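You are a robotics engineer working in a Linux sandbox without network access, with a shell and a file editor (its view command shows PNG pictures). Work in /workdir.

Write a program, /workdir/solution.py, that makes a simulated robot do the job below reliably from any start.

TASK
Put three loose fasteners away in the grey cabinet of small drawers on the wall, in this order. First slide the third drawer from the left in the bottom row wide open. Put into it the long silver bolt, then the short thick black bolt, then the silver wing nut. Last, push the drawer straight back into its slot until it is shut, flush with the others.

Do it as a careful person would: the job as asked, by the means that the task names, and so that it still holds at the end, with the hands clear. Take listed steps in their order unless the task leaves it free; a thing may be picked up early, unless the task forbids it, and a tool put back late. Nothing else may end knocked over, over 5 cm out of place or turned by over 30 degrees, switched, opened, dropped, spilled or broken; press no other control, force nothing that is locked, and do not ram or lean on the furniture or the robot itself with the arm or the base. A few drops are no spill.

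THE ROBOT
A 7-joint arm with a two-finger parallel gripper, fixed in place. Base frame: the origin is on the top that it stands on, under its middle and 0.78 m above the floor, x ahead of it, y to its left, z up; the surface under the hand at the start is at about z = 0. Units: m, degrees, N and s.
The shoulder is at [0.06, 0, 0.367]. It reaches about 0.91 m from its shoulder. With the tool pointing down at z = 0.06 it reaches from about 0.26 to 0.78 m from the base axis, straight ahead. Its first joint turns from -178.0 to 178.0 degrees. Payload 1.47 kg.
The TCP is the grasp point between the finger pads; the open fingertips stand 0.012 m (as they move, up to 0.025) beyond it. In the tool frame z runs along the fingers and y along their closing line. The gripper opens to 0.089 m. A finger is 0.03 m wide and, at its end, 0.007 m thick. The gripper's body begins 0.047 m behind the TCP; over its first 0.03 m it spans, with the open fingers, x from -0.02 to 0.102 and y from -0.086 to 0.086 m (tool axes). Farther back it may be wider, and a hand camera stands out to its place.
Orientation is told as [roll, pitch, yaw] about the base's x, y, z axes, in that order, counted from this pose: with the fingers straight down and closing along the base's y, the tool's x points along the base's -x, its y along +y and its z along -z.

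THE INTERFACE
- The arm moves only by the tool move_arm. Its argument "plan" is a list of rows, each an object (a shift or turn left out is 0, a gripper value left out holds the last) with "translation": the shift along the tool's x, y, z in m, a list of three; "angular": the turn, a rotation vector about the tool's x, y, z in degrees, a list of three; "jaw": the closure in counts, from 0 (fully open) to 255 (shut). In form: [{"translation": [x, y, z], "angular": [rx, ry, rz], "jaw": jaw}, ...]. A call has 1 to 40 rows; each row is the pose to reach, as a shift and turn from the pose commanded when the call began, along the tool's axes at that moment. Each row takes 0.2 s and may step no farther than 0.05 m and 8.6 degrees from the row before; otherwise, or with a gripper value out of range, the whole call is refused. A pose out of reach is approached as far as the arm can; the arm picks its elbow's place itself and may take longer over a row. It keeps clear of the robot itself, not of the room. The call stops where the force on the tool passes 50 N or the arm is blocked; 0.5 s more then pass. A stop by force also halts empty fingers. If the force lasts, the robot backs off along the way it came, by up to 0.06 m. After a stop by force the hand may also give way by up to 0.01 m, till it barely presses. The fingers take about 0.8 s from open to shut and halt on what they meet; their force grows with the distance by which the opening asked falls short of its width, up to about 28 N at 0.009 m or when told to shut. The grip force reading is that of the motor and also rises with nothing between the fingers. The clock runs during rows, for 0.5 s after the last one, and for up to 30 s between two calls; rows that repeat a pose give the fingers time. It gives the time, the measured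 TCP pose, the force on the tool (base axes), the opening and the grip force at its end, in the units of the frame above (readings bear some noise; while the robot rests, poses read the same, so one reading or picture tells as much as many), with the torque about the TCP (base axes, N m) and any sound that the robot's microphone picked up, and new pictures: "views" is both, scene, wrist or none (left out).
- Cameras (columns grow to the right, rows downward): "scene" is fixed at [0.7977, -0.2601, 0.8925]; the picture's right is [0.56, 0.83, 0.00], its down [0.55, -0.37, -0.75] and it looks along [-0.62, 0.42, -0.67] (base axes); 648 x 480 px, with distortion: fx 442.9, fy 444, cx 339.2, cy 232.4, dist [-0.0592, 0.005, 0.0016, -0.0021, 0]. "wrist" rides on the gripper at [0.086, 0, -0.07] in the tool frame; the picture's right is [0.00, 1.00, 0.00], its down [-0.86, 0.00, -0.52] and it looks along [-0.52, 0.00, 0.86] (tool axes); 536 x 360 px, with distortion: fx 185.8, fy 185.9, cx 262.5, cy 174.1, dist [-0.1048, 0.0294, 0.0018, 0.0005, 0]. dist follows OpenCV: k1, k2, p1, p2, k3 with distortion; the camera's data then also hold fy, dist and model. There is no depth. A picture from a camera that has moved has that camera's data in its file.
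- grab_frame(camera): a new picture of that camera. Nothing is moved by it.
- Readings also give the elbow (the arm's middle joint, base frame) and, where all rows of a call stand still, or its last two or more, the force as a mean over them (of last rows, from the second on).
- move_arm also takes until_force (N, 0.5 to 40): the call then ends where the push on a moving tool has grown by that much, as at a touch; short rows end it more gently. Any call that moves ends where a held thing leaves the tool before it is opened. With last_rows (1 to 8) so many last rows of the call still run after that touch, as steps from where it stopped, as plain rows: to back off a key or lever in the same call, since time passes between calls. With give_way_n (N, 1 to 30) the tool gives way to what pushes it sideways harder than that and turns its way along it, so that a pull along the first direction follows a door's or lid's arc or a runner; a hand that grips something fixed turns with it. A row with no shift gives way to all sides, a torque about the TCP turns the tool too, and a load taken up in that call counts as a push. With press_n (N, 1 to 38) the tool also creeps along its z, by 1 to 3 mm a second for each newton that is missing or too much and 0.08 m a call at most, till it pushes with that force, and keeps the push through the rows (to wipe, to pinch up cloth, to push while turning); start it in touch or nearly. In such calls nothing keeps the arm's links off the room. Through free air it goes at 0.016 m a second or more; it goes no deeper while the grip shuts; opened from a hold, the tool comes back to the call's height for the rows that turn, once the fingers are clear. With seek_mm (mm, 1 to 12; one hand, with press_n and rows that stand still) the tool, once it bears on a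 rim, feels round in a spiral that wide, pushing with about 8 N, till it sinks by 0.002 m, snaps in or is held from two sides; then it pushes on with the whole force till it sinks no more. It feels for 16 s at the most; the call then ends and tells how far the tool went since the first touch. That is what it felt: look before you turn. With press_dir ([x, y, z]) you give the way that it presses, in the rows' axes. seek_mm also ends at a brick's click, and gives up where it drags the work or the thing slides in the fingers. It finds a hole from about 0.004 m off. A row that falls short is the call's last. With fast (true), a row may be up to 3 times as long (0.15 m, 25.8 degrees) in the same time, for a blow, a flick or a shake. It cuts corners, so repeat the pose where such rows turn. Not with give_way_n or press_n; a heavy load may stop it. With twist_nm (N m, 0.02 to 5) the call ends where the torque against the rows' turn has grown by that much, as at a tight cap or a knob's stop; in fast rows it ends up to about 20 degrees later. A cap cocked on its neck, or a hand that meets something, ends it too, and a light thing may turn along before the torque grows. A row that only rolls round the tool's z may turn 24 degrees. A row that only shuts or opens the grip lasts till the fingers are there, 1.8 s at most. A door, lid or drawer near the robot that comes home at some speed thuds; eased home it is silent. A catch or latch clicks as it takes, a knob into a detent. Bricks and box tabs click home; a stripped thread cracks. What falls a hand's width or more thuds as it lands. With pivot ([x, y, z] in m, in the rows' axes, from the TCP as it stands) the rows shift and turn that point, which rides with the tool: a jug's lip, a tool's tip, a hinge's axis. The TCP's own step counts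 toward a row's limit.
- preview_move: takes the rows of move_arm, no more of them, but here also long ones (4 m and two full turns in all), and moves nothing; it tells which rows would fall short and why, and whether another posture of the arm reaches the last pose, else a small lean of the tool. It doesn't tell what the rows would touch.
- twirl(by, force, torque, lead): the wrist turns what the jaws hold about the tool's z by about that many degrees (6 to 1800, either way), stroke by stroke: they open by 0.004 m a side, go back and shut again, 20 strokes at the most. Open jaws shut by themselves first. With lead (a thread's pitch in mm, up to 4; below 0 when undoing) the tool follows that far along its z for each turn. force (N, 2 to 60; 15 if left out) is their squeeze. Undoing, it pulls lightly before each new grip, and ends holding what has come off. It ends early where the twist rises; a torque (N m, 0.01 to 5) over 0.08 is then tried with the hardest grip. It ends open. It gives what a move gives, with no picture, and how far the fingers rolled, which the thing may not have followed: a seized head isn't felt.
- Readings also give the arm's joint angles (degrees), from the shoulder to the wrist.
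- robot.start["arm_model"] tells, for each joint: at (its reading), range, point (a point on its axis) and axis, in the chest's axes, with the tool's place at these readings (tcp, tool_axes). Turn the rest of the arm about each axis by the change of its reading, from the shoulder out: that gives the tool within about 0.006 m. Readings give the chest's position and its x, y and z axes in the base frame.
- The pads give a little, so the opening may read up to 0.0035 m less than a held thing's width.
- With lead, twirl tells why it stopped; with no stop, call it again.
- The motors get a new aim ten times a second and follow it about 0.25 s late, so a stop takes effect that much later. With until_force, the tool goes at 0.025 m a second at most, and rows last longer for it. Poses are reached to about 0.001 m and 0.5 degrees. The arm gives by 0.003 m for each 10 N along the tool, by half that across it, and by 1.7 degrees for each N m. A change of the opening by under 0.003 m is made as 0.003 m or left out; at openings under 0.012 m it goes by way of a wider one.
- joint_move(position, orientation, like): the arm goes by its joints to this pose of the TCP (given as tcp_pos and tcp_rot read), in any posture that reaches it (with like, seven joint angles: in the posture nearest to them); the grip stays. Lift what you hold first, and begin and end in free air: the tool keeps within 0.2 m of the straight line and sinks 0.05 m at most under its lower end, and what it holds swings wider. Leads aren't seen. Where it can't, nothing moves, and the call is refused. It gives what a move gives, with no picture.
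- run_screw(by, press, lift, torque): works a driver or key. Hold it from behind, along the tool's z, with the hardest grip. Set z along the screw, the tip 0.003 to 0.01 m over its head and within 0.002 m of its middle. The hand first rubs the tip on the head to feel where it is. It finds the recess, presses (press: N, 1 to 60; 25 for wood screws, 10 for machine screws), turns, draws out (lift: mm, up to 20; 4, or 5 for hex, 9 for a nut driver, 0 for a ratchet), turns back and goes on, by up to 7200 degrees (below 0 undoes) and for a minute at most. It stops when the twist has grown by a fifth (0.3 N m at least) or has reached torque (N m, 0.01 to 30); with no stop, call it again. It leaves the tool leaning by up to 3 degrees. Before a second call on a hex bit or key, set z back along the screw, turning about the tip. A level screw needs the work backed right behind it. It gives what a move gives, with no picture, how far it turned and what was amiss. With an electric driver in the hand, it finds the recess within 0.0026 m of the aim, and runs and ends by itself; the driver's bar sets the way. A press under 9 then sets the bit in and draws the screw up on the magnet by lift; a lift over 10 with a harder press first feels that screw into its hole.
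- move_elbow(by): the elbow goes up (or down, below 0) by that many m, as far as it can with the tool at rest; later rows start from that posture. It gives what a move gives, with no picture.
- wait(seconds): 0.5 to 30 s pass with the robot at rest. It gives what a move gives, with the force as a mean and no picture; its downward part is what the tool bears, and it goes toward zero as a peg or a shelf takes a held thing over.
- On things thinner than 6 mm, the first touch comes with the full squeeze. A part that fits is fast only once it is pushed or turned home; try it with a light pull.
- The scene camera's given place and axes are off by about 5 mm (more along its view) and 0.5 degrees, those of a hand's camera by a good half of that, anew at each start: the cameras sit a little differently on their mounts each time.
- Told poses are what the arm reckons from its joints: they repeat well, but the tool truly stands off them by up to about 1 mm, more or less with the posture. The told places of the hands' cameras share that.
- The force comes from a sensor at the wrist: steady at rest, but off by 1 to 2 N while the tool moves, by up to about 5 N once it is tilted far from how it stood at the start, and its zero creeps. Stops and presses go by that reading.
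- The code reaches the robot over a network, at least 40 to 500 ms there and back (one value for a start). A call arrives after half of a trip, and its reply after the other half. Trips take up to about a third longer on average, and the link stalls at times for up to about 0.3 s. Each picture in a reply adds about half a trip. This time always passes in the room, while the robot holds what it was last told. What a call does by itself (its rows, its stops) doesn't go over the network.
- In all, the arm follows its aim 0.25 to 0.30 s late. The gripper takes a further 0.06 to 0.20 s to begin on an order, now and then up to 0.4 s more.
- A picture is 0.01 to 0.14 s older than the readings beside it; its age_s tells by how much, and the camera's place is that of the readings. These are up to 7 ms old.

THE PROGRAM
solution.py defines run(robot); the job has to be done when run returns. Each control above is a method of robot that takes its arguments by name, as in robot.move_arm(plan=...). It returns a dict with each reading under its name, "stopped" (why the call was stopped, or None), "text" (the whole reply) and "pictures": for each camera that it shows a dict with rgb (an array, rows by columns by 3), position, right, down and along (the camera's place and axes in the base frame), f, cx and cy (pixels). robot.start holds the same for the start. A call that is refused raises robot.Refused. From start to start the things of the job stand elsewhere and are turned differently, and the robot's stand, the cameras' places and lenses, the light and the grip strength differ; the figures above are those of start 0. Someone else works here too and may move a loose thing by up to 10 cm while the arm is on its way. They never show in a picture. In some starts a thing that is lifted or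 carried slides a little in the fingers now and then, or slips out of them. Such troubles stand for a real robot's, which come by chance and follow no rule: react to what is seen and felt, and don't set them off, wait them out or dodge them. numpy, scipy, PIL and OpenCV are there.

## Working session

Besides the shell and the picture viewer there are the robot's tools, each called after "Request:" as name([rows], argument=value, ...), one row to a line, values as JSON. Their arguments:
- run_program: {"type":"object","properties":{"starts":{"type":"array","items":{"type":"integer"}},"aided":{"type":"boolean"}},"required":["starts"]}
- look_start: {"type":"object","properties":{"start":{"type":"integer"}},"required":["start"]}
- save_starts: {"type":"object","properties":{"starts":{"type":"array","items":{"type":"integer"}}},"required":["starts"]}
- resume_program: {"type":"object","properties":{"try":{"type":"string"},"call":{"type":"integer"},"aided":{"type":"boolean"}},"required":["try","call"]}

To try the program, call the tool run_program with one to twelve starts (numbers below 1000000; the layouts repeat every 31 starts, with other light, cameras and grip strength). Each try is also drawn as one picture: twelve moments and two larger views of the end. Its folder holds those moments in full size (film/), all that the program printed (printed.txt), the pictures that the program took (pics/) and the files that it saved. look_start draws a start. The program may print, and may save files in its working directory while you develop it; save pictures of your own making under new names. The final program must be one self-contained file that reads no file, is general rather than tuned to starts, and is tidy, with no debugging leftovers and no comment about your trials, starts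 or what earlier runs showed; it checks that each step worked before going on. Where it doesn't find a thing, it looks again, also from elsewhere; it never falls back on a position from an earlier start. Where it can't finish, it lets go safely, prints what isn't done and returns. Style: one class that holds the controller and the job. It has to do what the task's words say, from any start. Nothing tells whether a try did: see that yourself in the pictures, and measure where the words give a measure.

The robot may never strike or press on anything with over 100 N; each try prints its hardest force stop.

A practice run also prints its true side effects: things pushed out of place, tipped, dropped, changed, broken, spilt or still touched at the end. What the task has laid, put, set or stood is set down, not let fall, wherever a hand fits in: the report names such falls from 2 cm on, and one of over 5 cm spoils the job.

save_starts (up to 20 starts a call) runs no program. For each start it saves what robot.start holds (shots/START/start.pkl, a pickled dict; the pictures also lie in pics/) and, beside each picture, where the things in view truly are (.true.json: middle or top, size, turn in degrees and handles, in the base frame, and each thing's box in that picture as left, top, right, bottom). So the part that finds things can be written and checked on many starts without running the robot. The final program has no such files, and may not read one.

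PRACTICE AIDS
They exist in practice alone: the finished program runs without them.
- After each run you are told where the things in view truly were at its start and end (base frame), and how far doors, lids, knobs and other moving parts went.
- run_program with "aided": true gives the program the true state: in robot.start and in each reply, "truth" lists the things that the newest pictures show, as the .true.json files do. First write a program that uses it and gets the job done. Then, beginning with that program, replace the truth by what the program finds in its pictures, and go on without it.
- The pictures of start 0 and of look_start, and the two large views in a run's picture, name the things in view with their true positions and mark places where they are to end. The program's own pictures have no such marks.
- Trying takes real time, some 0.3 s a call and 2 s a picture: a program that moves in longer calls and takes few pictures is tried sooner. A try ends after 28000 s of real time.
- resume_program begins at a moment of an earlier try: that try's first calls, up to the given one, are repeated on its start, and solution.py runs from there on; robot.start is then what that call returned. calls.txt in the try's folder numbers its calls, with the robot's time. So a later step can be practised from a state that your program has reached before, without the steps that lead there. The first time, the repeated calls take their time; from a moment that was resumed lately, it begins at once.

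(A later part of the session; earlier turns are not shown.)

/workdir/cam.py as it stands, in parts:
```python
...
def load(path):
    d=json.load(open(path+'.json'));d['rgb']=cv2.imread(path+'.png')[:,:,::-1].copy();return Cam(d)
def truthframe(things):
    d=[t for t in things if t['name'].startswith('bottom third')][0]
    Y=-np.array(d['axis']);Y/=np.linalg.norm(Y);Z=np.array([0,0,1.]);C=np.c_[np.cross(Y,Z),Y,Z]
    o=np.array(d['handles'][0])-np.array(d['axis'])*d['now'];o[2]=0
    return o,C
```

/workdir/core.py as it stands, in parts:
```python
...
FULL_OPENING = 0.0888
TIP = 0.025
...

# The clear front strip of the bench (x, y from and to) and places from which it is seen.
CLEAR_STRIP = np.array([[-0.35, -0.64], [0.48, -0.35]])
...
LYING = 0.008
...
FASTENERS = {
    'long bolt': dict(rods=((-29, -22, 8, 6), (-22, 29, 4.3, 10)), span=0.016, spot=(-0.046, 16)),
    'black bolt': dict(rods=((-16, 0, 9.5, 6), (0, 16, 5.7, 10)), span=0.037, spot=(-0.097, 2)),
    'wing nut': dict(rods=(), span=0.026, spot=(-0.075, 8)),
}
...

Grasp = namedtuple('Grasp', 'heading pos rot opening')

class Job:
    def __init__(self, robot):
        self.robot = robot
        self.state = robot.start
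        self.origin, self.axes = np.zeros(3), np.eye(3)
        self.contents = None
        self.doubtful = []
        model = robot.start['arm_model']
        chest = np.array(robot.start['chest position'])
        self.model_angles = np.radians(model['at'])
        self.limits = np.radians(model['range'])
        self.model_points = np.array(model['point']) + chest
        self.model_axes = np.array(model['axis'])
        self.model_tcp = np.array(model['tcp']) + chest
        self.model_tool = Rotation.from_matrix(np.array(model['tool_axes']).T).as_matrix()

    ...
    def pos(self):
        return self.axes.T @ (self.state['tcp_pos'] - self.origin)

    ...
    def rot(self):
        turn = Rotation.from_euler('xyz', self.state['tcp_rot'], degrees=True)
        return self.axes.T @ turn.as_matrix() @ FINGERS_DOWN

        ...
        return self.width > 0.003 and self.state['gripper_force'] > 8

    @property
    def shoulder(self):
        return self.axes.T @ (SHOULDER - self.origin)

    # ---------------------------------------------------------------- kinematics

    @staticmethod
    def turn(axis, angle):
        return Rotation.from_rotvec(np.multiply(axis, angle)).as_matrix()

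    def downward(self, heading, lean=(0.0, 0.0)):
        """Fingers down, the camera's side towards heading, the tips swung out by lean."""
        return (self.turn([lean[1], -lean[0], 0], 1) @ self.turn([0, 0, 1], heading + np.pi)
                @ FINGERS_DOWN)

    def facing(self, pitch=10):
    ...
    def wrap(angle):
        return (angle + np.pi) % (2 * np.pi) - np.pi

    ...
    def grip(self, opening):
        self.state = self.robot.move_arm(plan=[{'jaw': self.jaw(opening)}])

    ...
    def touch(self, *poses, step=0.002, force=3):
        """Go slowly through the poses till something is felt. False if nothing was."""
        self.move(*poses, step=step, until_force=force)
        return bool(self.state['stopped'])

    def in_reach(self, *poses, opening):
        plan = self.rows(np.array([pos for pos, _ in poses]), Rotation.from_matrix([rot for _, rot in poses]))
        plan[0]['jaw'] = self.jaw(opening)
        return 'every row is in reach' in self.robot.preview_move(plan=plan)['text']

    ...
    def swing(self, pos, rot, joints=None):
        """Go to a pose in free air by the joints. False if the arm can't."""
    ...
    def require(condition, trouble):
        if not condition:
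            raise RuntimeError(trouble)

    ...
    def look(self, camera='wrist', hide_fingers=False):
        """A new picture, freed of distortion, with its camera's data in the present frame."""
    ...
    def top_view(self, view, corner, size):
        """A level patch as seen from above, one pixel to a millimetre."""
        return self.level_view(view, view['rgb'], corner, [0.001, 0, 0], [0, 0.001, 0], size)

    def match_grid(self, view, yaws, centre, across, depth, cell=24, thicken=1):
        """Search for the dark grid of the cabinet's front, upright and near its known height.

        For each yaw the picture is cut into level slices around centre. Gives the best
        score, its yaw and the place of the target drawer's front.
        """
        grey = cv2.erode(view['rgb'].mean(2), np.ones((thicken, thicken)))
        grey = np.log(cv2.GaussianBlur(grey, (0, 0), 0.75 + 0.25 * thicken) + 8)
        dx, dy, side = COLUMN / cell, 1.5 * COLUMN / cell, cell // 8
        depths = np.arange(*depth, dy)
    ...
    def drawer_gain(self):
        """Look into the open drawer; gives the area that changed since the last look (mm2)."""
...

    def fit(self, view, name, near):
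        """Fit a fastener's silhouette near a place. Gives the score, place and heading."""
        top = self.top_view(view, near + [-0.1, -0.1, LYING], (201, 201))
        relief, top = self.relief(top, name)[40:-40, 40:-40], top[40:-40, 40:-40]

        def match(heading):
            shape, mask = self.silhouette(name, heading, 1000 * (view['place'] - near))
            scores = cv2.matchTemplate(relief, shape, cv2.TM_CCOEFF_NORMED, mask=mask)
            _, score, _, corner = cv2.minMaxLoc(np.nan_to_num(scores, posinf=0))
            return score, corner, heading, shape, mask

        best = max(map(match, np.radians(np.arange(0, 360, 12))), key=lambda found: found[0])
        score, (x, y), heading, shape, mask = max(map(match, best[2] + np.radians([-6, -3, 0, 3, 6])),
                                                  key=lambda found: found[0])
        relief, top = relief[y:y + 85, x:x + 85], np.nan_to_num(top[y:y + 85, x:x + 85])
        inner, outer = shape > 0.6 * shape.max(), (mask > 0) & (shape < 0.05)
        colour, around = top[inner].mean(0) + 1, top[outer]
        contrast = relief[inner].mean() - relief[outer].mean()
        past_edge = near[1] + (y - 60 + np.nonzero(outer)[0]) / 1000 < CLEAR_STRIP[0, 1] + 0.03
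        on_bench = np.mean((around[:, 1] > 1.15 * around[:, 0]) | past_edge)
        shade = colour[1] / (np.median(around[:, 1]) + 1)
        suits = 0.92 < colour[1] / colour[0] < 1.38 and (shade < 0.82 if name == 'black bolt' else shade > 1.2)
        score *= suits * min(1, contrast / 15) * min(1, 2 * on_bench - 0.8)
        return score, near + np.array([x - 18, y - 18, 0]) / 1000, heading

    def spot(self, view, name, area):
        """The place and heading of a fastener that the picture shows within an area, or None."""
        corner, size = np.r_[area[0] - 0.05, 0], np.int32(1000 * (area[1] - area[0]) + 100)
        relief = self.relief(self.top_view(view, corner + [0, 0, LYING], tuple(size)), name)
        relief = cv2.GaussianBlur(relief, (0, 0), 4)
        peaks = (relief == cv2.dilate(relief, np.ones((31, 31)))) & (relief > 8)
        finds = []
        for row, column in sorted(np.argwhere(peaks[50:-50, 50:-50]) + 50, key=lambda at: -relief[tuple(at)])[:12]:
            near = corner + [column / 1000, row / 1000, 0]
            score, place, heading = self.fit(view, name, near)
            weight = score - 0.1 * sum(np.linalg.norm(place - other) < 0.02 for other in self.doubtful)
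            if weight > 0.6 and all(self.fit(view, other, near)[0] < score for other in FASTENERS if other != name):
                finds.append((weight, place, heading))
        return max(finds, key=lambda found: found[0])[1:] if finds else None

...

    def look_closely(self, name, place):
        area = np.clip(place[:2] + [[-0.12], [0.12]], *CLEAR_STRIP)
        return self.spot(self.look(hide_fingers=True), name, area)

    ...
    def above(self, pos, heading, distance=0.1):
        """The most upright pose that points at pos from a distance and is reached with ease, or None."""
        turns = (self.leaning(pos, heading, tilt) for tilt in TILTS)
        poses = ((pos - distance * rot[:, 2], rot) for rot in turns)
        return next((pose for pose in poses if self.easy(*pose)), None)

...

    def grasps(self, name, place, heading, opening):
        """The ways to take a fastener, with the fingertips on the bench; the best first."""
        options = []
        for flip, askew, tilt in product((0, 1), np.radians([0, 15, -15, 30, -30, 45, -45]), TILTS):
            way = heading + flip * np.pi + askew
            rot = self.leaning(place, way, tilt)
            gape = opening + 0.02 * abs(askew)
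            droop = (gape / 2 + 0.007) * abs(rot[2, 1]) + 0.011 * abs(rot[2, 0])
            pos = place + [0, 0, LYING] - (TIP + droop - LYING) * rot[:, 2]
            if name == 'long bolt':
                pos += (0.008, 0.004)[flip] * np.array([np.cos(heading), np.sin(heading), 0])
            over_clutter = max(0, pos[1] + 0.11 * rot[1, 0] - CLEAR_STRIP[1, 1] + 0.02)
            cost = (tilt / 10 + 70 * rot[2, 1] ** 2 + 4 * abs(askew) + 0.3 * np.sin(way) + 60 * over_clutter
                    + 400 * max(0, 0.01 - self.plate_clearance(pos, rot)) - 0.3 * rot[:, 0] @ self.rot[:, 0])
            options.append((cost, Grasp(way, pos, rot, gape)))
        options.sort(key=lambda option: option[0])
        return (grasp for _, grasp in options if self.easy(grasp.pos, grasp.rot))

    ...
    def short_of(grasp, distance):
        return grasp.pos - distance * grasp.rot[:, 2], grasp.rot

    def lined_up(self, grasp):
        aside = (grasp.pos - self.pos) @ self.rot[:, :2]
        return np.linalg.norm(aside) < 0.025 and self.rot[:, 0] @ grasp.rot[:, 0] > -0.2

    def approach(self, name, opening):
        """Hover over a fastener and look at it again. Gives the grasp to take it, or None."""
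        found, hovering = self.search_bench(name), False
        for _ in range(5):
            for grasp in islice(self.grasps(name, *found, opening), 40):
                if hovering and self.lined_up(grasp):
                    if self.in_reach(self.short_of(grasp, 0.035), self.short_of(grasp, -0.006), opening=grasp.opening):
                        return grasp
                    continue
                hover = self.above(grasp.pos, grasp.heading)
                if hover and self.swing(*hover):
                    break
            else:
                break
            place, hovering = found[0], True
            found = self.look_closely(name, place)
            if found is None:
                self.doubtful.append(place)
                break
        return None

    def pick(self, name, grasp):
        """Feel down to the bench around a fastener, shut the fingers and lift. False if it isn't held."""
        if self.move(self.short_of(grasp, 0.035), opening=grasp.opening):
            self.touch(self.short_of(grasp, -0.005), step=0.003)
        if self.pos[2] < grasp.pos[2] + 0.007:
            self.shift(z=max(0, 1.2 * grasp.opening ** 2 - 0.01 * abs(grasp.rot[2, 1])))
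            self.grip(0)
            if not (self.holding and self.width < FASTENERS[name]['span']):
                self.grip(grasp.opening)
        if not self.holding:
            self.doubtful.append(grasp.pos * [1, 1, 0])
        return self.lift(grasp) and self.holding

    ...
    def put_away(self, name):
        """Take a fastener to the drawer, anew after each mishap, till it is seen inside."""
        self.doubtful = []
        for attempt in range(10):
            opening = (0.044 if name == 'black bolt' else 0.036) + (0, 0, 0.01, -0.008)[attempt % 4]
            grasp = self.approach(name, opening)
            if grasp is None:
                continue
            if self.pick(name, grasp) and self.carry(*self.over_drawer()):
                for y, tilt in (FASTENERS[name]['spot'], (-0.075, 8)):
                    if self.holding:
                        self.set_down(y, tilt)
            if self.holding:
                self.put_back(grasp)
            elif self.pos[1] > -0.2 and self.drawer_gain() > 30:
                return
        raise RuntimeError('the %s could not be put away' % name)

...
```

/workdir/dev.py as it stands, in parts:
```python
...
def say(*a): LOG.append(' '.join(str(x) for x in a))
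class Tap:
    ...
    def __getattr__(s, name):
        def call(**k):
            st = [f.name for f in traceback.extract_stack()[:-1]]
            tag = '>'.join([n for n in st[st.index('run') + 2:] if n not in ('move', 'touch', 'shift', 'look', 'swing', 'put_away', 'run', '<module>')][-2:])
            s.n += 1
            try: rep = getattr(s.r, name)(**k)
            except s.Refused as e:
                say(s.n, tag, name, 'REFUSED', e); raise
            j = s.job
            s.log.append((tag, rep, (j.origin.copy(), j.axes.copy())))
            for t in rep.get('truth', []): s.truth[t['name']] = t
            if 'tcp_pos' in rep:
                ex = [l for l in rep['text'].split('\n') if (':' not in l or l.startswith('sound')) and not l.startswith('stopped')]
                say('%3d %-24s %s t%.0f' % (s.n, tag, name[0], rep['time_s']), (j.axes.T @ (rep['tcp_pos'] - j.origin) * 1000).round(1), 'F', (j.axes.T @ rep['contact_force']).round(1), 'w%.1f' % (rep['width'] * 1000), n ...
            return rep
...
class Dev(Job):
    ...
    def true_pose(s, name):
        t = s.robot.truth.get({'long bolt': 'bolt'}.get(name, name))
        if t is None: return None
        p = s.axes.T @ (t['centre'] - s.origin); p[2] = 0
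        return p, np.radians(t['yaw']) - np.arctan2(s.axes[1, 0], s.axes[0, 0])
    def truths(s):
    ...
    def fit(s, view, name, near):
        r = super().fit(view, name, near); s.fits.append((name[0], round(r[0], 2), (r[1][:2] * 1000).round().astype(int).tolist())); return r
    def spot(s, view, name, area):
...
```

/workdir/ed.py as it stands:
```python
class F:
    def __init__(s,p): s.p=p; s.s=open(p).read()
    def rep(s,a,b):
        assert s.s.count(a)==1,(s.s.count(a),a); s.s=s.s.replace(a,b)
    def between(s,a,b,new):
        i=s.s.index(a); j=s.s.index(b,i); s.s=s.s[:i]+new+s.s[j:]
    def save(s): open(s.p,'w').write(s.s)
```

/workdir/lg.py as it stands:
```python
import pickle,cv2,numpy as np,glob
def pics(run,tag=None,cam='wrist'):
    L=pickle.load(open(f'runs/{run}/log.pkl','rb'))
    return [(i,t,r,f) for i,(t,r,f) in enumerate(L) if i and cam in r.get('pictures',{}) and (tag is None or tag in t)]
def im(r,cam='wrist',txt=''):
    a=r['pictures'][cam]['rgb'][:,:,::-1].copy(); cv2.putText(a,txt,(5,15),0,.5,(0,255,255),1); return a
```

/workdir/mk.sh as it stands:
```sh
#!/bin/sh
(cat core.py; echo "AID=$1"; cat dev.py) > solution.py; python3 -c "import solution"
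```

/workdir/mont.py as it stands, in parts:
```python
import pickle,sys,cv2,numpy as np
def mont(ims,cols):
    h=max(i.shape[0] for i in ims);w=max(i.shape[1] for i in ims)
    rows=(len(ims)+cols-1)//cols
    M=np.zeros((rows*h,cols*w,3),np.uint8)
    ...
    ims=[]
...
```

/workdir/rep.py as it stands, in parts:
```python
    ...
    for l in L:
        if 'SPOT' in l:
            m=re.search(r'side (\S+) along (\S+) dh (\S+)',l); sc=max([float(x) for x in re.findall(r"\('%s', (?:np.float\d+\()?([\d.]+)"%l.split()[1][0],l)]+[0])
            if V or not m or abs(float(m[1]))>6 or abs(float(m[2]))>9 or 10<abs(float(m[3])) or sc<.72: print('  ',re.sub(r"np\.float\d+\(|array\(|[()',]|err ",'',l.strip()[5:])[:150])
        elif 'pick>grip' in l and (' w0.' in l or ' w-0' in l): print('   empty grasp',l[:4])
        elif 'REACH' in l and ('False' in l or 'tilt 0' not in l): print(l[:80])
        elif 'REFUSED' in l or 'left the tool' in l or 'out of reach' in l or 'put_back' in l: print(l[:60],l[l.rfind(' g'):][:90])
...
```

View /workdir/v/a.png

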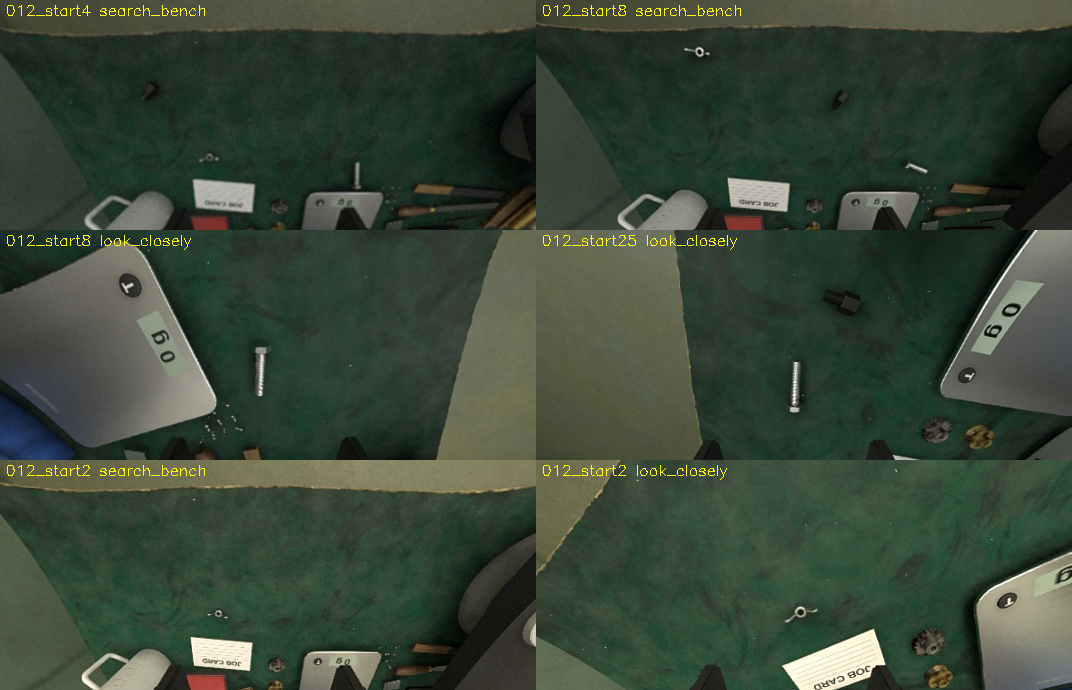

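```bash
cd /workdir && python3 - <<'E'
import json,glob,numpy as np
from cam import truthframe
np.set_printoptions(suppress=True,precision=0)
T={}
for k in (2,9,11,30,5,8,12):
  for f in glob.glob(f'shots/{k}/pics/*scene.true.json'):
    j=json.load(open(f)); j=j if isinstance(j,list) else j['things']
    try: o,C=truthframe(j)
    except Exception: continue
    o=o+C[:,1]*.013
    for t in j:
        if 'drawer' not in t['name'] and 'centre' in t: T.setdefault(t['name'],(C.T@(t['centre']-o)*1e3,np.array(t.get('size',[0]))*1e3))
for n,v in T.items(): print(n,*v)
E
python3 - <<'E'
import sys; sys.path.insert(0,'/workdir')
from ed import F
f=F('/workdir/core.py')
f.between('# The clear front strip','LYING =','''# The bench and its clear front strip (x, y from and to), and places from which they are seen.
BENCH = np.array([[-0.35, -0.64], [0.48, -0.14]])
CLEAR_STRIP = np.array([[-0.35, -0.64], [0.48, -0.35]])
SURVEYS = ((0.08, -0.49, 0.25), (0.26, -0.47, 0.2), (-0.08, -0.47, 0.2))
OVERVIEWS = ((-0.06, -0.32, 0.25), (0.14, -0.32, 0.25), (0.08, -0.49, 0.25))
''')
f.rep("        self.doubtful = []\n        model","        self.overviews = {}\n        self.doubtful = []\n        model")
f.between('''    @staticmethod
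    def relief''','    def fit(self','''    def relief(self, view, name, corner, size):
        """A top view, and how far each pixel stands out: from an earlier picture if the view
        comes with one, else from the green bench as black or silver."""
        top = self.top_view(view, corner, size)
        if 'earlier' in view:
            now, then = (np.log(cv2.GaussianBlur(image, (0, 0), 1) + 10)
                         for image in (top, self.top_view(view['earlier'], corner, size)))
            now -= np.nanmedian(now - then, axis=(0, 1))
            tint = 70 * np.nan_to_num(np.maximum(now - cv2.dilate(then, None), cv2.erode(then, None) - now))
            tint = tint.clip(0, 60).max(2)
        else:
            green = top[..., 1] > 1.15 * top[..., 0]
            bench = np.median(top[green], axis=0) if green.any() else np.full(3, 50, np.float32)
            red, green, blue = cv2.split(np.where(np.isnan(top), bench, top) / bench[1])
            tint = 75 * red - 100 * green if name == 'black bolt' else 50 * np.sqrt(np.minimum(red, blue) + 0.2)
        smooth = cv2.GaussianBlur(tint, (0, 0), 2)
        ground = np.maximum(*(cv2.morphologyEx(smooth, cv2.MORPH_OPEN, np.ones(box)) for box in ((35, 35), (1, 81))))
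        return np.nan_to_num(top), tint - ground

''')
f.between("        top = self.top_view(view, near + [-0.1","\n        def match","""        top, relief = (image[40:-40, 40:-40]
                       for image in self.relief(view, name, near + [-0.1, -0.1, LYING], (201, 201)))
""")
f.between("        relief, top = relief[y:y + 85","    def look_closely",'''        relief, top = relief[y:y + 85, x:x + 85], top[y:y + 85, x:x + 85]
        place = near + np.array([x - 18, y - 18, 0]) / 1000
        inner, outer = shape > 0.6 * shape.max(), (mask > 0) & (shape < 0.05)
        colour, around = top[inner].mean(0) + 1, top[outer]
        score *= (0.88 < colour[1] / colour[0] < 1.38) * min(1, (relief[inner].mean() - relief[outer].mean()) / 15)
        if 'earlier' not in view:
            past_edge = place[1] + (np.nonzero(outer)[0] - 42) / 1000 < BENCH[0, 1] + 0.03
            on_bench = np.mean((around[:, 1] > 1.15 * around[:, 0]) | past_edge)
            shade = colour[1] / (np.median(around[:, 1]) + 1)
            score *= (shade < 0.82 if name == 'black bolt' else shade > 1.2) * np.clip(2 * on_bench - 0.8, 0, 1)
        return Sighting(score, place, heading, view['place'])

    def spot(self, view, name, area, least=0.6):
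        """The best sighting of a fastener that the picture gives within an area, or None."""
        corner, size = np.r_[area[0] - 0.05, 0], np.int32(1000 * (area[1] - area[0]) + 100)
        relief = cv2.GaussianBlur(self.relief(view, name, corner + [0, 0, LYING], tuple(size))[1], (0, 0), 4)
        peaks = (relief == cv2.dilate(relief, np.ones((31, 31)))) & (relief > 7)
        plain = {key: view[key] for key in view if key != 'earlier'}
        sightings = []
        for row, column in sorted(np.argwhere(peaks[50:-50, 50:-50]) + 50, key=lambda at: -relief[tuple(at)])[:12]:
            near = corner + [column / 1000, row / 1000, 0]
            seen = self.fit(view, name, near)
            weight = seen.score - 0.1 * sum(np.linalg.norm((seen.place - at)[:2]) < 0.02 for at in self.doubtful)
            if weight > least and all(self.fit(plain, other, near).score < max(0.65, seen.score)
                                      for other in self.loose if other != name):
                sightings.append(seen._replace(score=weight))
        return max(sightings, key=lambda seen: seen.score, default=None)

    def survey(self, places):
        """Look down on the bench from one place after another; gives each place with its picture."""
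        self.grip(FULL_OPENING)
        for x, y, height in places:
            pose = self.above(np.array([x, y, 0]), -np.pi / 2, height)
            if pose and self.swing(*pose):
                yield (x, y, height), self.look(hide_fingers=True)

    def search_strip(self, name):
        sightings = (self.spot(view, name, CLEAR_STRIP) for _, view in self.survey(SURVEYS))
        return next(filter(None, sightings), None)

    def search_changes(self, name):
        """Find a fallen fastener as what is new on the bench, and its height by the lines of sight."""
        sightings = list(filter(None, (self.spot(dict(view, earlier=self.overviews[at]), name, BENCH, least=0.45)
                                       for at, view in self.survey(self.overviews))))
        if not sightings:
            return None
        best = max(sightings, key=lambda seen: seen.score)
        heights = np.arange(0, 0.03, 0.002)[:, None]
        tracks = np.array([seen.place + (seen.eye - seen.place) * heights / seen.eye[2]
                           for seen in sightings if np.linalg.norm(seen.place - best.place) < 0.03])
        return best._replace(place=tracks[:, tracks.var(0).sum(1).argmin()].mean(0))

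''')
f.rep("Grasp = namedtuple","Sighting = namedtuple('Sighting', 'score place heading eye')\nGrasp = namedtuple")
f.rep("        self.contents = None\n","        self.loose = list(FASTENERS)\n        self.contents = None\n")
f.rep("def grasps(self, name, place, heading, opening):","def grasps(self, name, seen, opening):")
f.rep("""        options = []
        for flip, askew""","""        place, heading, options = seen.place, seen.heading, []
        for flip, askew""")
f.rep("over_clutter = max(0, pos[1] + 0.11 * rot[1, 0] - CLEAR_STRIP[1, 1] + 0.02)","over_clutter = max(0, 0.11 * rot[1, 0] + min(0, pos[1] - CLEAR_STRIP[1, 1] + 0.02))")
f.rep("pos += (0.008, 0.004)[flip] *","pos += (0.006, 0.003)[flip] *")
f.between("    def approach(self","    def pick(self",'''    def approach(self, name, opening):
        """Find a fastener, hover over it and look again. Gives the grasp to take it, or None."""
        plain = self.search_strip(name)
        seen, hovering = plain or self.search_changes(name), False
        if seen is None:
            self.require(self.doubtful, 'the %s was not found' % name)
            self.doubtful = []
            return None
        for _ in range(5):
            for grasp in islice(self.grasps(name, seen, opening), 40):
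                if hovering and self.lined_up(grasp):
                    if self.in_reach(self.short_of(grasp, 0.035), self.short_of(grasp, -0.006), opening=grasp.opening):
                        return grasp
                    continue
                hover = self.above(grasp.pos, grasp.heading, 0.1 if plain else 0.18)
                if hover and self.swing(*hover):
                    break
            else:
                break
            place, hovering = seen.place, True
            seen = self.look_closely(name, place) if plain else seen
            if seen is None:
                self.doubtful.append(place)
                break
        return None

''')
f.rep("self.touch(self.short_of(grasp, -0.005), step=0.003)\n        if self.pos[2]","self.touch(self.short_of(grasp, TIP - 0.007 - grasp.pos[2]), step=0.003)\n        if self.pos[2]")
f.rep("self.doubtful.append(grasp.pos * [1, 1, 0])","self.doubtful.append(grasp.pos)")
f.rep("range(10):\n            opening","range(12):\n            opening")
f.rep("self.drawer_gain() > 30:\n","self.drawer_gain() > 60:\n                self.loose.remove(name)\n")
f.rep("            self.drawer_gain()\n","            self.drawer_gain()\n            self.overviews = dict(self.survey(OVERVIEWS))\n")
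f.save()
f=F('/workdir/dev.py')
f.between("    def spot(s","    def in_reach",'''    def error(s, name, r):
        t = s.true_pose(name)
        if not (r and t): return ''
        d = (r.place - t[0]) * 1000; k = 2 if name == 'wing nut' else 1
        return 'err side %.1f along %.1f dh %.0f' % (d @ s.rot[:, 1], d[:2] @ s.rot[:2, 0], np.degrees(s.wrap(k * (r.heading - t[1]))) / k)
    def spot(s, view, name, area, **k):
        s.fits = []; r = super().spot(view, name, area, **k)
        say('    SPOT', name, 'CH' * ('earlier' in view), r and ((r.place[:2] * 1000).round(), round(np.degrees(r.heading))), s.error(name, r), len(s.fits), [f for f in s.fits if f[1] > .3]); return r
    def search_changes(s, name):
        r = super().search_changes(name); say('    CHANGE', name, r and (r.place * 1000).round(), s.error(name, r), [t for t in s.truths() if t[0] == {'long ': 'bolt'}.get(name[:5], name[:5])]); return r
    if DROPS:
        def put_away(s, name):
            s.drops = DROPS; s.name = name; s.rng = np.random.default_rng(int(s.robot.start['tcp_pos'][0] * 1e4) % 1000 + len(name))
            return super().put_away(name)
        def carry(s, pos, rot):
            if s.drops == 0 or pos[2] < .3: return super().carry(pos, rot)
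            s.drops -= 1; p = np.array([s.rng.uniform(-.06, .12), s.rng.uniform(-.36, -.22), s.rng.uniform(.26, .32)])
            if super().carry(p, s.downward(-np.pi / 2 + s.rng.uniform(-.8, .8))): s.grip(.05); s.robot.wait(seconds=1.5); say('    DROP', s.name, (p * 1000).round())
            return False
''')
f.rep("round(r[0], 2)","round(float(r[0]), 2)")
f.rep("'look', 'swing',","'look', 'swing', '<genexpr>', 'survey',")
f.save()
open('/workdir/mk.sh','w').write('#!/bin/sh\n(cat core.py; echo "DROPS=${1:-0}"; cat dev.py) > solution.py; python3 -c "import solution"\n')
f=F('/workdir/rep.py'); f.rep("        elif 'REACH' in l","        elif 'CHANGE' in l or 'DROP' in l: print(re.sub(r\"[()',]|err \",'',l)[:150])\n        elif 'REACH' in l"); f.rep("if 'SPOT' in l:","if 'SPOT' in l and not V and ' None' in l: pass\n        elif 'SPOT' in l:"); f.rep("if V or not m","if V or ' CH ' not in l and (not m"); f.rep("sc<.72:","sc<.7):"); f.save()
E
./mk.sh 3
```

```text
bolt [  37. -480.    9.] [58. 20. 17.]
black bolt [ -87. -471.    8.] [32. 19. 16.]
wing nut [ 161. -426.   10.] [38. 12. 19.]
bath lid [142. -39. 196.] [262. 168.  31.]
drill lever [-324. -195.  263.] [0.]
drill switch [-368. -192.  192.] [0.]
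```

Request:
run_program(starts=[13,14,15], aided=true)

```text
start 13: the program ran to its end; ended at 409 s after 234 calls; force stops 8, the hardest at 72 N; side effects: passed stamp tipped; passed stamp was pushed out of place; picture: runs/013_start13/film.png
truly, at the start (base frame, m): bottom third small parts cabinet drawer middle [0.756, 0.094, 0.249], slid to 0.0 (shut 0.0, open 0.125); bolt middle [0.262, -0.235, 0.009], turned 131.0 degrees; bottom third small parts cabinet drawer inside top [0.757, 0.095, 0.232], turned -45.0 degrees; black bolt middle [0.256, -0.302, 0.008], turned 177.0 degrees; wing nut middle [0.354, -0.458, 0.01], turned 142.0 degrees; drill lever middle [0.34, 0.135, 0.263], turned to -0.0 degrees (shut 0.0, open 72.0)
truly, at the end (base frame, m): bottom third small parts cabinet drawer middle [0.673, 0.011, 0.249], slid to 0.1172 (shut 0.0, open 0.125); bolt middle [0.646, -0.223, 0.006], turned 29.0 degrees; black bolt middle [0.256, -0.302, 0.008], turned 177.0 degrees; wing nut middle [0.354, -0.458, 0.01], turned 142.0 degrees; digital scale tare button middle [0.452, -0.156, 0.019], slid to -0.0 (shut 0.0, open 0.002); job card middle [0.594, -0.304, 0.001], turned -51.0 degrees; steel gear middle [0.527, -0.201, 0.009], turned -45.0 degrees; brass pulley middle [0.576, -0.152, 0.011], turned -45.0 degrees; measuring jug middle [0.73, -0.418, 0.065], turned -95.0 degrees; ink pad middle [0.715, -0.255, 0.008], turned -45.0 degrees; digital scale middle [0.474, -0.056, 0.009], turned -45.0 degrees; inspection stamp middle [0.663, -0.151, 0.011], turned -27.0 degrees; ultrasonic bath timer knob middle [0.735, -0.175, 0.032], turned to 0.0 degrees (shut 0.0, open 270.0); soap cup middle [0.801, -0.299, 0.035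], turned -57.0 degrees; ultrasonic bath power button middle [0.782, -0.214, 0.026], slid to -0.0 (shut 0.0, open 0.002)
truly, parts that move: bottom third small parts cabinet drawer slides from 0 (shut) to 125 (open) mm: 0 at the start, 0 to 124.8 on the way, 117.2 at the end; drill lever turns from 0 (shut) to 72 (open) degrees: -0 at the start, -0 to -0 on the way, -0 at the end; top left small parts cabinet drawer slides from 0 (shut) to 125 (open) mm: 0 at the start, 0 to 0 on the way, 0 at the end; top third small parts cabinet drawer slides from 0 (shut) to 125 (open) mm: 0 at the start, 0 to 0 on the way, 0 at the end; second second small parts cabinet drawer slides from 0 (shut) to 125 (open) mm: 0 at the start, 0 to 0 on the way, 0 at the end; second left small parts cabinet drawer slides from 0 (shut) to 125 (open) mm: 0 at the start, 0 to 0 on the way, 0 at the end; second third small parts cabinet drawer slides from 0 (shut) to 125 (open) mm: 0 at the start, 0 to 0 on the way, 0 at the end; top right small parts cabinet drawer slides from 0 (shut) to 125 (open) mm: 0 at the start, 0 to 0 on the way, 0 at the end
solution.py:416: RuntimeWarning: overflow encountered in multiply
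  tint = 70 * np.nan_to_num(np.maximum(now - cv2.dilate(then, None), cv2.erode(then, None) - now))
Not done: the long bolt could not be put away

start 14: the program ran to its end; ended at 466 s after 259 calls; force stops 0; side effects: none; picture: runs/013_start14/film.png
truly, at the start (base frame, m): bottom third small parts cabinet drawer middle [0.792, 0.059, 0.249], slid to 0.0 (shut 0.0, open 0.125); bolt middle [0.274, -0.155, 0.009], turned -15.0 degrees; bottom third small parts cabinet drawer inside top [0.793, 0.06, 0.232], turned -45.0 degrees; black bolt middle [0.504, -0.514, 0.008], turned -52.0 degrees; wing nut middle [0.464, -0.448, 0.01], turned -107.0 degrees
truly, at the end (base frame, m): bottom third small parts cabinet drawer middle [0.703, -0.03, 0.249], slid to 0.1248 (shut 0.0, open 0.125); bolt middle [0.698, -0.439, 0.007], turned -148.0 degrees; black bolt middle [0.504, -0.514, 0.008], turned -52.0 degrees; wing nut middle [0.464, -0.448, 0.01], turned -107.0 degrees; job card middle [0.636, -0.341, 0.001], turned -46.0 degrees; ink pad middle [0.749, -0.29, 0.008], turned -45.0 degrees; measuring jug middle [0.767, -0.454, 0.065], turned -94.0 degrees; inspection stamp middle [0.679, -0.226, 0.031], turned -22.0 degrees; ultrasonic bath timer knob middle [0.77, -0.211, 0.032], turned to 0.0 degrees (shut 0.0, open 270.0); soap cup middle [0.837, -0.334, 0.035], turned -57.0 degrees; ultrasonic bath power button middle [0.818, -0.249, 0.026], slid to -0.0 (shut 0.0, open 0.002); steel gear middle [0.562, -0.237, 0.009], turned -45.0 degrees; brass pulley middle [0.612, -0.187, 0.011], turned -45.0 degrees; bath lid middle [0.815, -0.118, 0.196], turned -45.0 degrees; ultrasonic bath middle [0.815, -0.118, 0.09], turned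 -45.0 degrees; digital scale tare button middle [0.487, -0.191, 0.019], slid to -0.0 (shut 0.0, open 0.002)
truly, parts that move: bottom third small parts cabinet drawer slides from 0 (shut) to 125 (open) mm: 0 at the start, 0 to 124.8 on the way, 124.8 at the end; top left small parts cabinet drawer slides from 0 (shut) to 125 (open) mm: 0 at the start, 0 to 0 on the way, 0 at the end; top second small parts cabinet drawer slides from 0 (shut) to 125 (open) mm: 0 at the start, 0 to 0 on the way, 0 at the end; second left small parts cabinet drawer slides from 0 (shut) to 125 (open) mm: 0 at the start, 0 to 0 on the way, 0 at the end; top third small parts cabinet drawer slides from 0 (shut) to 125 (open) mm: 0 at the start, 0 to 0 on the way, 0 at the end; second second small parts cabinet drawer slides from 0 (shut) to 125 (open) mm: 0 at the start, 0 to 0 on the way, 0 at the end; second third small parts cabinet drawer slides from 0 (shut) to 125 (open) mm: 0 at the start, 0 to 0 on the way, 0 at the end; drill lever turns from 0 (shut) to 72 (open) degrees: -0 at the start, -0 to -0 on the way, -0 at the end
solution.py:416: RuntimeWarning: overflow encountered in multiply
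  tint = 70 * np.nan_to_num(np.maximum(now - cv2.dilate(then, None), cv2.erode(then, None) - now))
Not done: the long bolt could not be put away

start 15: the program ran to its end; ended at 393 s after 249 calls; force stops 0; side effects: none; picture: runs/013_start15/film.png
truly, at the start (base frame, m): bottom third small parts cabinet drawer middle [0.419, 0.601, 0.249], slid to 0.0 (shut 0.0, open 0.125); bolt middle [0.47, -0.058, 0.009], turned -31.0 degrees; bottom third small parts cabinet drawer inside top [0.419, 0.602, 0.232], turned 0.0 degrees; black bolt middle [0.487, 0.089, 0.008], turned 167.0 degrees; wing nut middle [0.688, -0.041, 0.01], turned 34.0 degrees
truly, at the end (base frame, m): bottom third small parts cabinet drawer middle [0.419, 0.476, 0.249], slid to 0.1247 (shut 0.0, open 0.125); bolt middle [0.555, 0.279, 0.006], turned 52.0 degrees; black bolt middle [0.487, 0.089, 0.008], turned 167.0 degrees; wing nut middle [0.688, -0.041, 0.01], turned 34.0 degrees; inspection stamp middle [0.54, 0.32, 0.031], turned 23.0 degrees; ink pad middle [0.635, 0.325, 0.008], turned 0.0 degrees; job card middle [0.585, 0.205, 0.001], turned -6.0 degrees; ultrasonic bath timer knob middle [0.594, 0.396, 0.032], turned to 0.0 degrees (shut 0.0, open 270.0); brass pulley middle [0.465, 0.3, 0.011], turned 0.0 degrees; steel gear middle [0.465, 0.23, 0.009], turned 0.0 degrees; ultrasonic bath power button middle [0.654, 0.402, 0.026], slid to -0.0 (shut 0.0, open 0.002); measuring jug middle [0.762, 0.221, 0.065], turned -50.0 degrees; soap cup middle [0.728, 0.355, 0.035], turned -12.0 degrees; bath lid middle [0.56, 0.492, 0.196], turned 0.0 degrees; ultrasonic bath middle [0.56, 0.492, 0.09], turned 0.0 degrees; digital scale tare button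 middle [0.38, 0.209, 0.019], slid to -0.0 (shut 0.0, open 0.002)
truly, parts that move: bottom third small parts cabinet drawer slides from 0 (shut) to 125 (open) mm: 0 at the start, 0 to 124.8 on the way, 124.7 at the end; top second small parts cabinet drawer slides from 0 (shut) to 125 (open) mm: 0 at the start, 0 to 0 on the way, 0 at the end; top left small parts cabinet drawer slides from 0 (shut) to 125 (open) mm: 0 at the start, 0 to 0 on the way, 0 at the end; top third small parts cabinet drawer slides from 0 (shut) to 125 (open) mm: 0 at the start, 0 to 0 on the way, 0 at the end; second second small parts cabinet drawer slides from 0 (shut) to 125 (open) mm: 0 at the start, 0 to 0 on the way, 0 at the end; second left small parts cabinet drawer slides from 0 (shut) to 125 (open) mm: 0 at the start, 0 to 0 on the way, 0 at the end; second third small parts cabinet drawer slides from 0 (shut) to 125 (open) mm: 0 at the start, 0 to 0 on the way, 0 at the end; top right small parts cabinet drawer slides from 0 (shut) to 125 (open) mm: 0 at the start, 0 to 0 on the way, 0 at the end
Not done: the long bolt could not be put away
```

```bash
cd /workdir && python3 rep.py 013 | cut -c1-150 | awk '/^==/{n=0} {n++; if(n<=13) print}'; grep -n "force on the tool\|blocked\|50 N" runs/013_start13/dev.txt | cut -c1-190 | head -5
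```

```text
== 013_start13 grid 0.34 0.37 0.47 0.42 gain 25 0 frame ['[0.9 0.5] yaw -0.00'] calls 153
 39 pick>lift                m t83 [-127.1 -512.7  144.9] F   g19 stopped in row 7: the held thing left the tool 
 50 pick>lift                m t101 [-124.9 -553.1  145.3] F  g19 stopped in row 8: the held thing left the tool 
    DROP long bolt [ -12. -286.  309.]
    CHANGE long bolt [ 148. -228.    0.] side -2.1 along -5.4 dh 1 [bolt [145 -233 6] 74 120]
    CHANGE long bolt [ 147. -229.    2.] side -1.4 along -4.3 dh 1 [bolt [145 -233 6] 74 120]
    CHANGE long bolt [ 106. -210.    0.] side 39.5 along -23.4 dh -146 [bolt [145 -233 6] 74 120]
    CHANGE long bolt [ 147. -228.    0.] side -1.5 along -5.4 dh 1 [bolt [145 -233 6] 74 120]
    CHANGE long bolt [ 118. -179.    0.] side 27.5 along -54.3 dh -53 [bolt [145 -233 6] 74 120]
    CHANGE long bolt [ 106. -210.    0.] side 39.5 along -23.4 dh -146 [bolt [145 -233 6] 74 120]
    CHANGE long bolt [ 118. -179.    0.] side 27.5 along -54.4 dh -53 [bolt [145 -233 6] 74 120]
    CHANGE long bolt [ 147. -227.    0.] side -1.5 along -6.4 dh 1 [bolt [145 -233 6] 74 120]
    CHANGE long bolt None  [bolt [145 -233 6] 74 120]
== 013_start14 grid 0.44 0.33 0.37 0.39 gain frame ['[-0.   1.2] yaw 0.11'] calls 177
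    DROP long bolt [  59. -287.  281.]
    CHANGE long bolt [ 101. -334.    0.] side 32.5 along -31.3 dh 62 [bolt [133 -365 7] 202 119]
   empty grasp  62 
    CHANGE long bolt [ 230. -345.    0.] side -97.0 along -19.7 dh 62 [bolt [133 -365 7] 202 119]
    REACH True tilt 4 clear 0.518
   empty grasp  84 
    CHANGE long bolt [ 101. -334.    0.] side 32.4 along -31.5 dh 62 [bolt [133 -365 7] 202 119]
   empty grasp 106 
    CHANGE long bolt [ 131. -369.    0.] side 2.0 along 3.8 dh 2 [bolt [133 -365 7] 202 119]
    DROP long bolt [ -10. -340.  315.]
   long bolt  [ 285. -381.] 264 side 2.2 along 24.4 dh 1 7 [l 0.67 [285 -381] w 0.52 [286 -373] l 0.57 [286 -376]]
   long bolt  [ 285. -356.] 87 side 1.9 along 1.3 dh -176 4 [l 0.66 [285 -356] w 0.56 [282 -370]]
== 013_start15 grid 0.45 0.51 0.53 0.36 gain frame ['[-1.5  2.1] yaw 0.36'] calls 162
    DROP long bolt [ -47. -270.  313.]
    CHANGE long bolt [ 138. -261.    4.] side -1.9 along 5.5 dh -4 [bolt [136 -255 6] 52 119]
    CHANGE long bolt [ 138. -260.    2.] side -2.0 along 5.1 dh -4 [bolt [136 -255 6] 52 119]
    CHANGE long bolt [ 138. -260.    2.] side -2.0 along 5.1 dh -4 [bolt [136 -255 6] 52 119]
    CHANGE long bolt [ 138. -261.    2.] side -2.0 along 5.6 dh -4 [bolt [136 -255 6] 52 119]
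    CHANGE long bolt [ 138. -260.    2.] side -2.0 along 4.6 dh -4 [bolt [136 -255 6] 52 119]
    CHANGE long bolt None  [bolt [136 -255 6] 52 119]
    CHANGE long bolt [ 138. -260.    2.] side -2.0 along 4.6 dh -4 [bolt [136 -255 6] 52 119]
    CHANGE long bolt [ 139. -260.    0.] side -2.6 along 4.1 dh -4 [bolt [136 -255 6] 52 119]
    CHANGE long bolt [ 138. -260.    0.] side -2.1 along 4.6 dh -4 [bolt [136 -255 6] 52 119]
    CHANGE long bolt [ 138. -260.    2.] side -2.0 along 5.1 dh -4 [bolt [136 -255 6] 52 119]
    CHANGE long bolt [ 139. -260.    0.] side -3.1 along 4.6 dh -4 [bolt [136 -255 6] 52 119]
165:157 pick                     m t283 [ 131.6 -172.7  145.8] F [-1.2 -2.8  1.8] w32.8 [ -19   42    4   88    0   45 -158] g0 stopped in row 6: the force on the tool passed its limit at 62
166:158 pick>lift                m t285 [ 133.9 -171.9  145.4] F [-1.3 -2.5  1.3] w32.8 [ -20   42    5   90   -1   42 -159] g0 stopped in row 4: the force on the tool passed its limit at 56
167:159 drawer_gain>drawer_gain  m t287 [  99.4 -149.6  214.6] F [ 1.6 -0.6 -1. ] w88.3 [ -35   38   29   88  -19   56 -170] g0 stopped in row 7: the force on the tool passed its limit at 60
168:161 drawer_gain>drawer_gain  m t288 [  97.6 -172.4  242.7] F [ 2.7  0.1 -0.4] w80.8 [ -51   40   48   89  -30   62 -172] g0 stopped in row 4: the force on the tool passed its limit at 51
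207:197 pick                     m t349 [ 128.2 -175.8  145.2] F [-0.6 -2.7  0.7] w40.8 [ -20   42    5   89    0   45 -159] g0 stopped in row 5: the force on the tool passed its limit at 65
```

```bash
cd /workdir && cat > t23.py <<'E'
from lg import *
from mont import mont
ims=[]
for s in (13,14,15):
    P=[p for p in pics(f'013_start{s}') if 'search_ch' in p[1]]
    for i,t,r,f in P[-3:]: ims.append(im(r,txt=f'{s} {i}')[:250])
cv2.imwrite('v/a.png',mont(ims,3))
E
python3 t23.py
```

```text
(no output)
```

View /workdir/v/a.png

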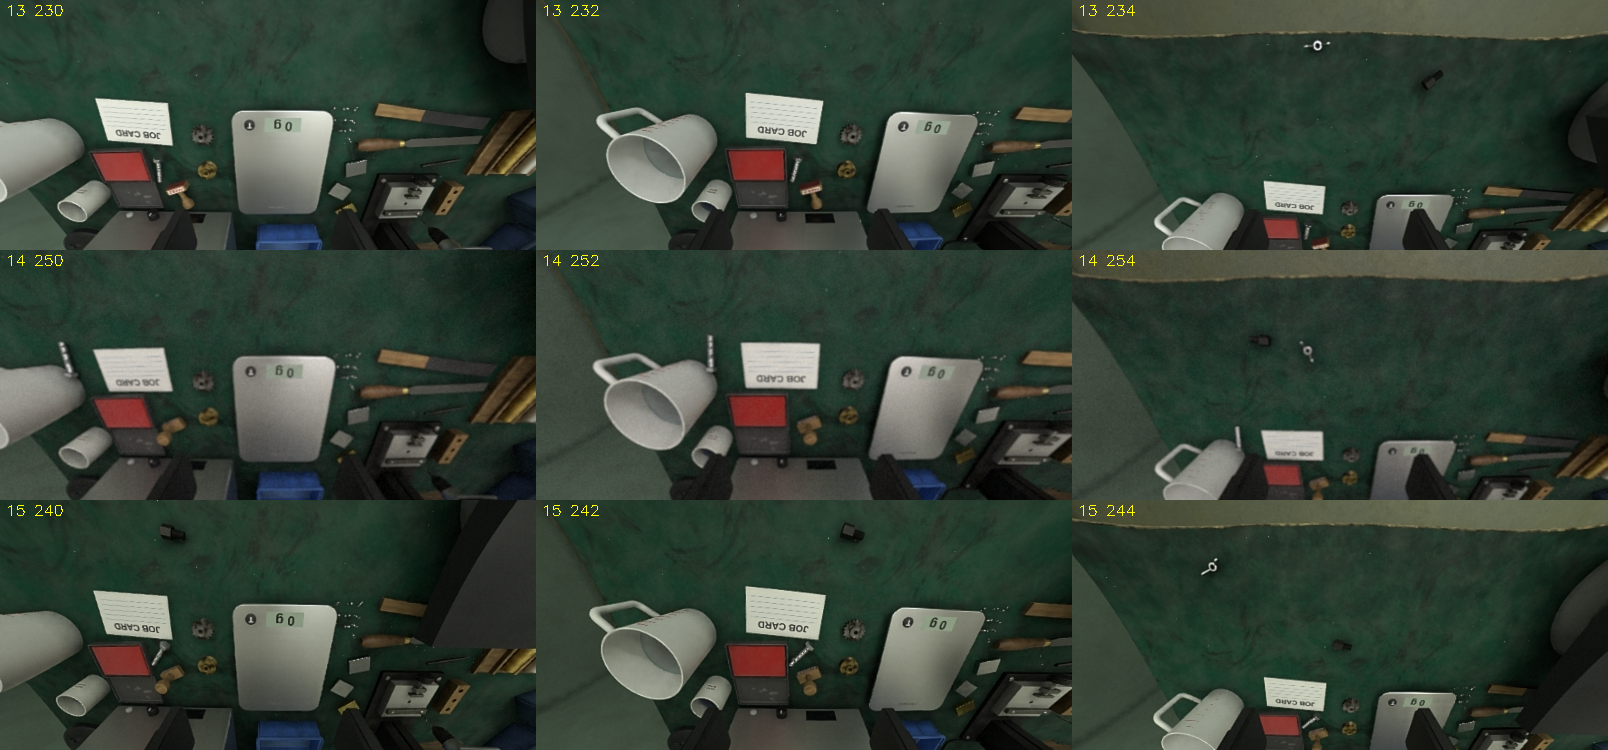

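```bash
cd /workdir && for s in 15 14 13; do echo == $s; grep "pick .*TOUCH" runs/013_start$s/dev.txt | sed -E 's/\[ *-?[0-9]+( +-?[0-9]+){6}\].*//' | cut -c1-4,30-120 | tail -n +2 | head -n 9; done; python3 - <<'E'
import pickle,numpy as np
np.set_printoptions(suppress=True,precision=0)
for s in (13,14,15):
    L=pickle.load(open(f'/workdir/runs/013_start{s}/log.pkl','rb')); last={}
    o,C=L[-1][2]
    for i,(t,r,f) in enumerate(L):
        for x in r.get('truth',[]):
            if x['name'] in('inspection stamp','job card','measuring jug','ink pad') and r.get('pictures'):
                p=C.T@(x['centre']-o)*1e3
                if x['name'] not in last or np.linalg.norm(p-last[x['name']])>3:
                    if x['name'] in last or s==15: print(s,i,t,x['name'],p,np.array(x.get('size',[0]))*1e3)
                    last[x['name']]=p
E
grep -n DROP -A1 runs/013_start13/dev.txt | cut -c1-60
```

```text
== 15
 63 m t114 [ 139.9 -257.7   41. ] F [-0.3  0.2  0.5] w36.0 
 82 m t142 [ 140.6 -257.9   45.7] F [0.3 0.1 0.6] w46.3 
101 m t171 [ 140.4 -258.7   41.5] F [-0.6  0.5  1. ] w28.0 
120 m t202 [ 140.2 -259.3   41. ] F [-0.5  0.5  0.2] w35.6 
139 m t232 [ 140.6 -257.7   41. ] F [-0.4  0.   0.6] w35.6 
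172 m t277 [ 140.  -257.3   41.5] F [-0.5 -0.3  0.4] w28.0 
191 m t304 [ 140.2 -257.7   41.1] F [-0.5  0.1 -0.2] w36.0 
210 m t332 [ 140.4 -258.1   41. ] F [0.  0.3 0.3] w35.6 
229 m t362 [ 140.  -258.5   45.7] F [-0.5 -0.2  0.6] w45.6 
== 14
 60 m t120 [ 101.2 -339.8   27.1] F [0.1 0.4 1.4] w36.0 
 82 m t161 [ 228.2 -350.9   28.1] F [-0.3  0.   1. ] w46.4 
104 m t199 [ 100.3 -340.    27.7] F [ 0.2 -0.2  0.7] w27.5 
126 m t239 [ 125.1 -370.6   26.5] F [0.3 0.6 0.3] w41.3 
144 m t268 [ 276.5 -357.1   39.8] F [-0.4  0.4  0.1] w52.0 
170 m t314 [ 279.2 -365.7   30.7] F [-0.1  0.6  0.6] w44.0 
192 m t352 [ 228.1 -350.    28.8] F [-0.3  0.7  1.2] w35.5 
214 m t390 [  99.6 -340.5   27.4] F [-0.1  0.6  0.7] w35.5 
236 m t426 [  98.8 -373.8   24.9] F [-0.1  0.7  1.8] w46.4 
== 13
 47 m t96 [-124.5 -553.9   24.9] F [-0.4  0.2  1.4] w35.2 
 58 m t114 [-116.5 -594.9   23.8] F [ 0.6 -0.3  1. ] w46.1 
 82 m t158 [ 148.5 -226.    41.6] F [ 0.8 -0.1  0.6] w27.5 
101 m t189 [ 147.7 -226.2   41. ] F [ 0.4 -0.2  0.6] w35.5 
120 m t220 [ 107.8 -214.3   46.8] F [ 0.4 -0.8  1.3] w36.5 
139 m t251 [ 148.  -225.5   37.8] F [-0.2 -0.6  2. ] w46.4 
179 m t320 [ 107.6 -214.6   46.8] F [ 0.2 -0.6  0.6] w36.0 
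219 m t386 [ 147.5 -223.7   38.1] F [-0.1 -0.4  0.1] w46.1 
13 67 approach>search_strip inspection stamp [ 107. -172.   11.] [44. 22. 62.]
14 45 approach>search_strip job card [ 171. -327.    1.] [127.  76.   2.]
14 243 approach>search_strip job card [ 172. -325.    1.] [127.  76.   2.]
15 27  inspection stamp [ 121. -214.   31.] [44. 22. 62.]
15 27  job card [ 165. -330.    1.] [127.  76.   2.]
15 29  ink pad [ 216. -210.    8.] [110. 144.  16.]
15 29  measuring jug [ 343. -315.   65.] [138.  98. 130.]
67:    DROP long bolt [ -12. -286.  309.]
68- 65 search_strip>grip        m t128 [ -12.7 -286.   309.3
```

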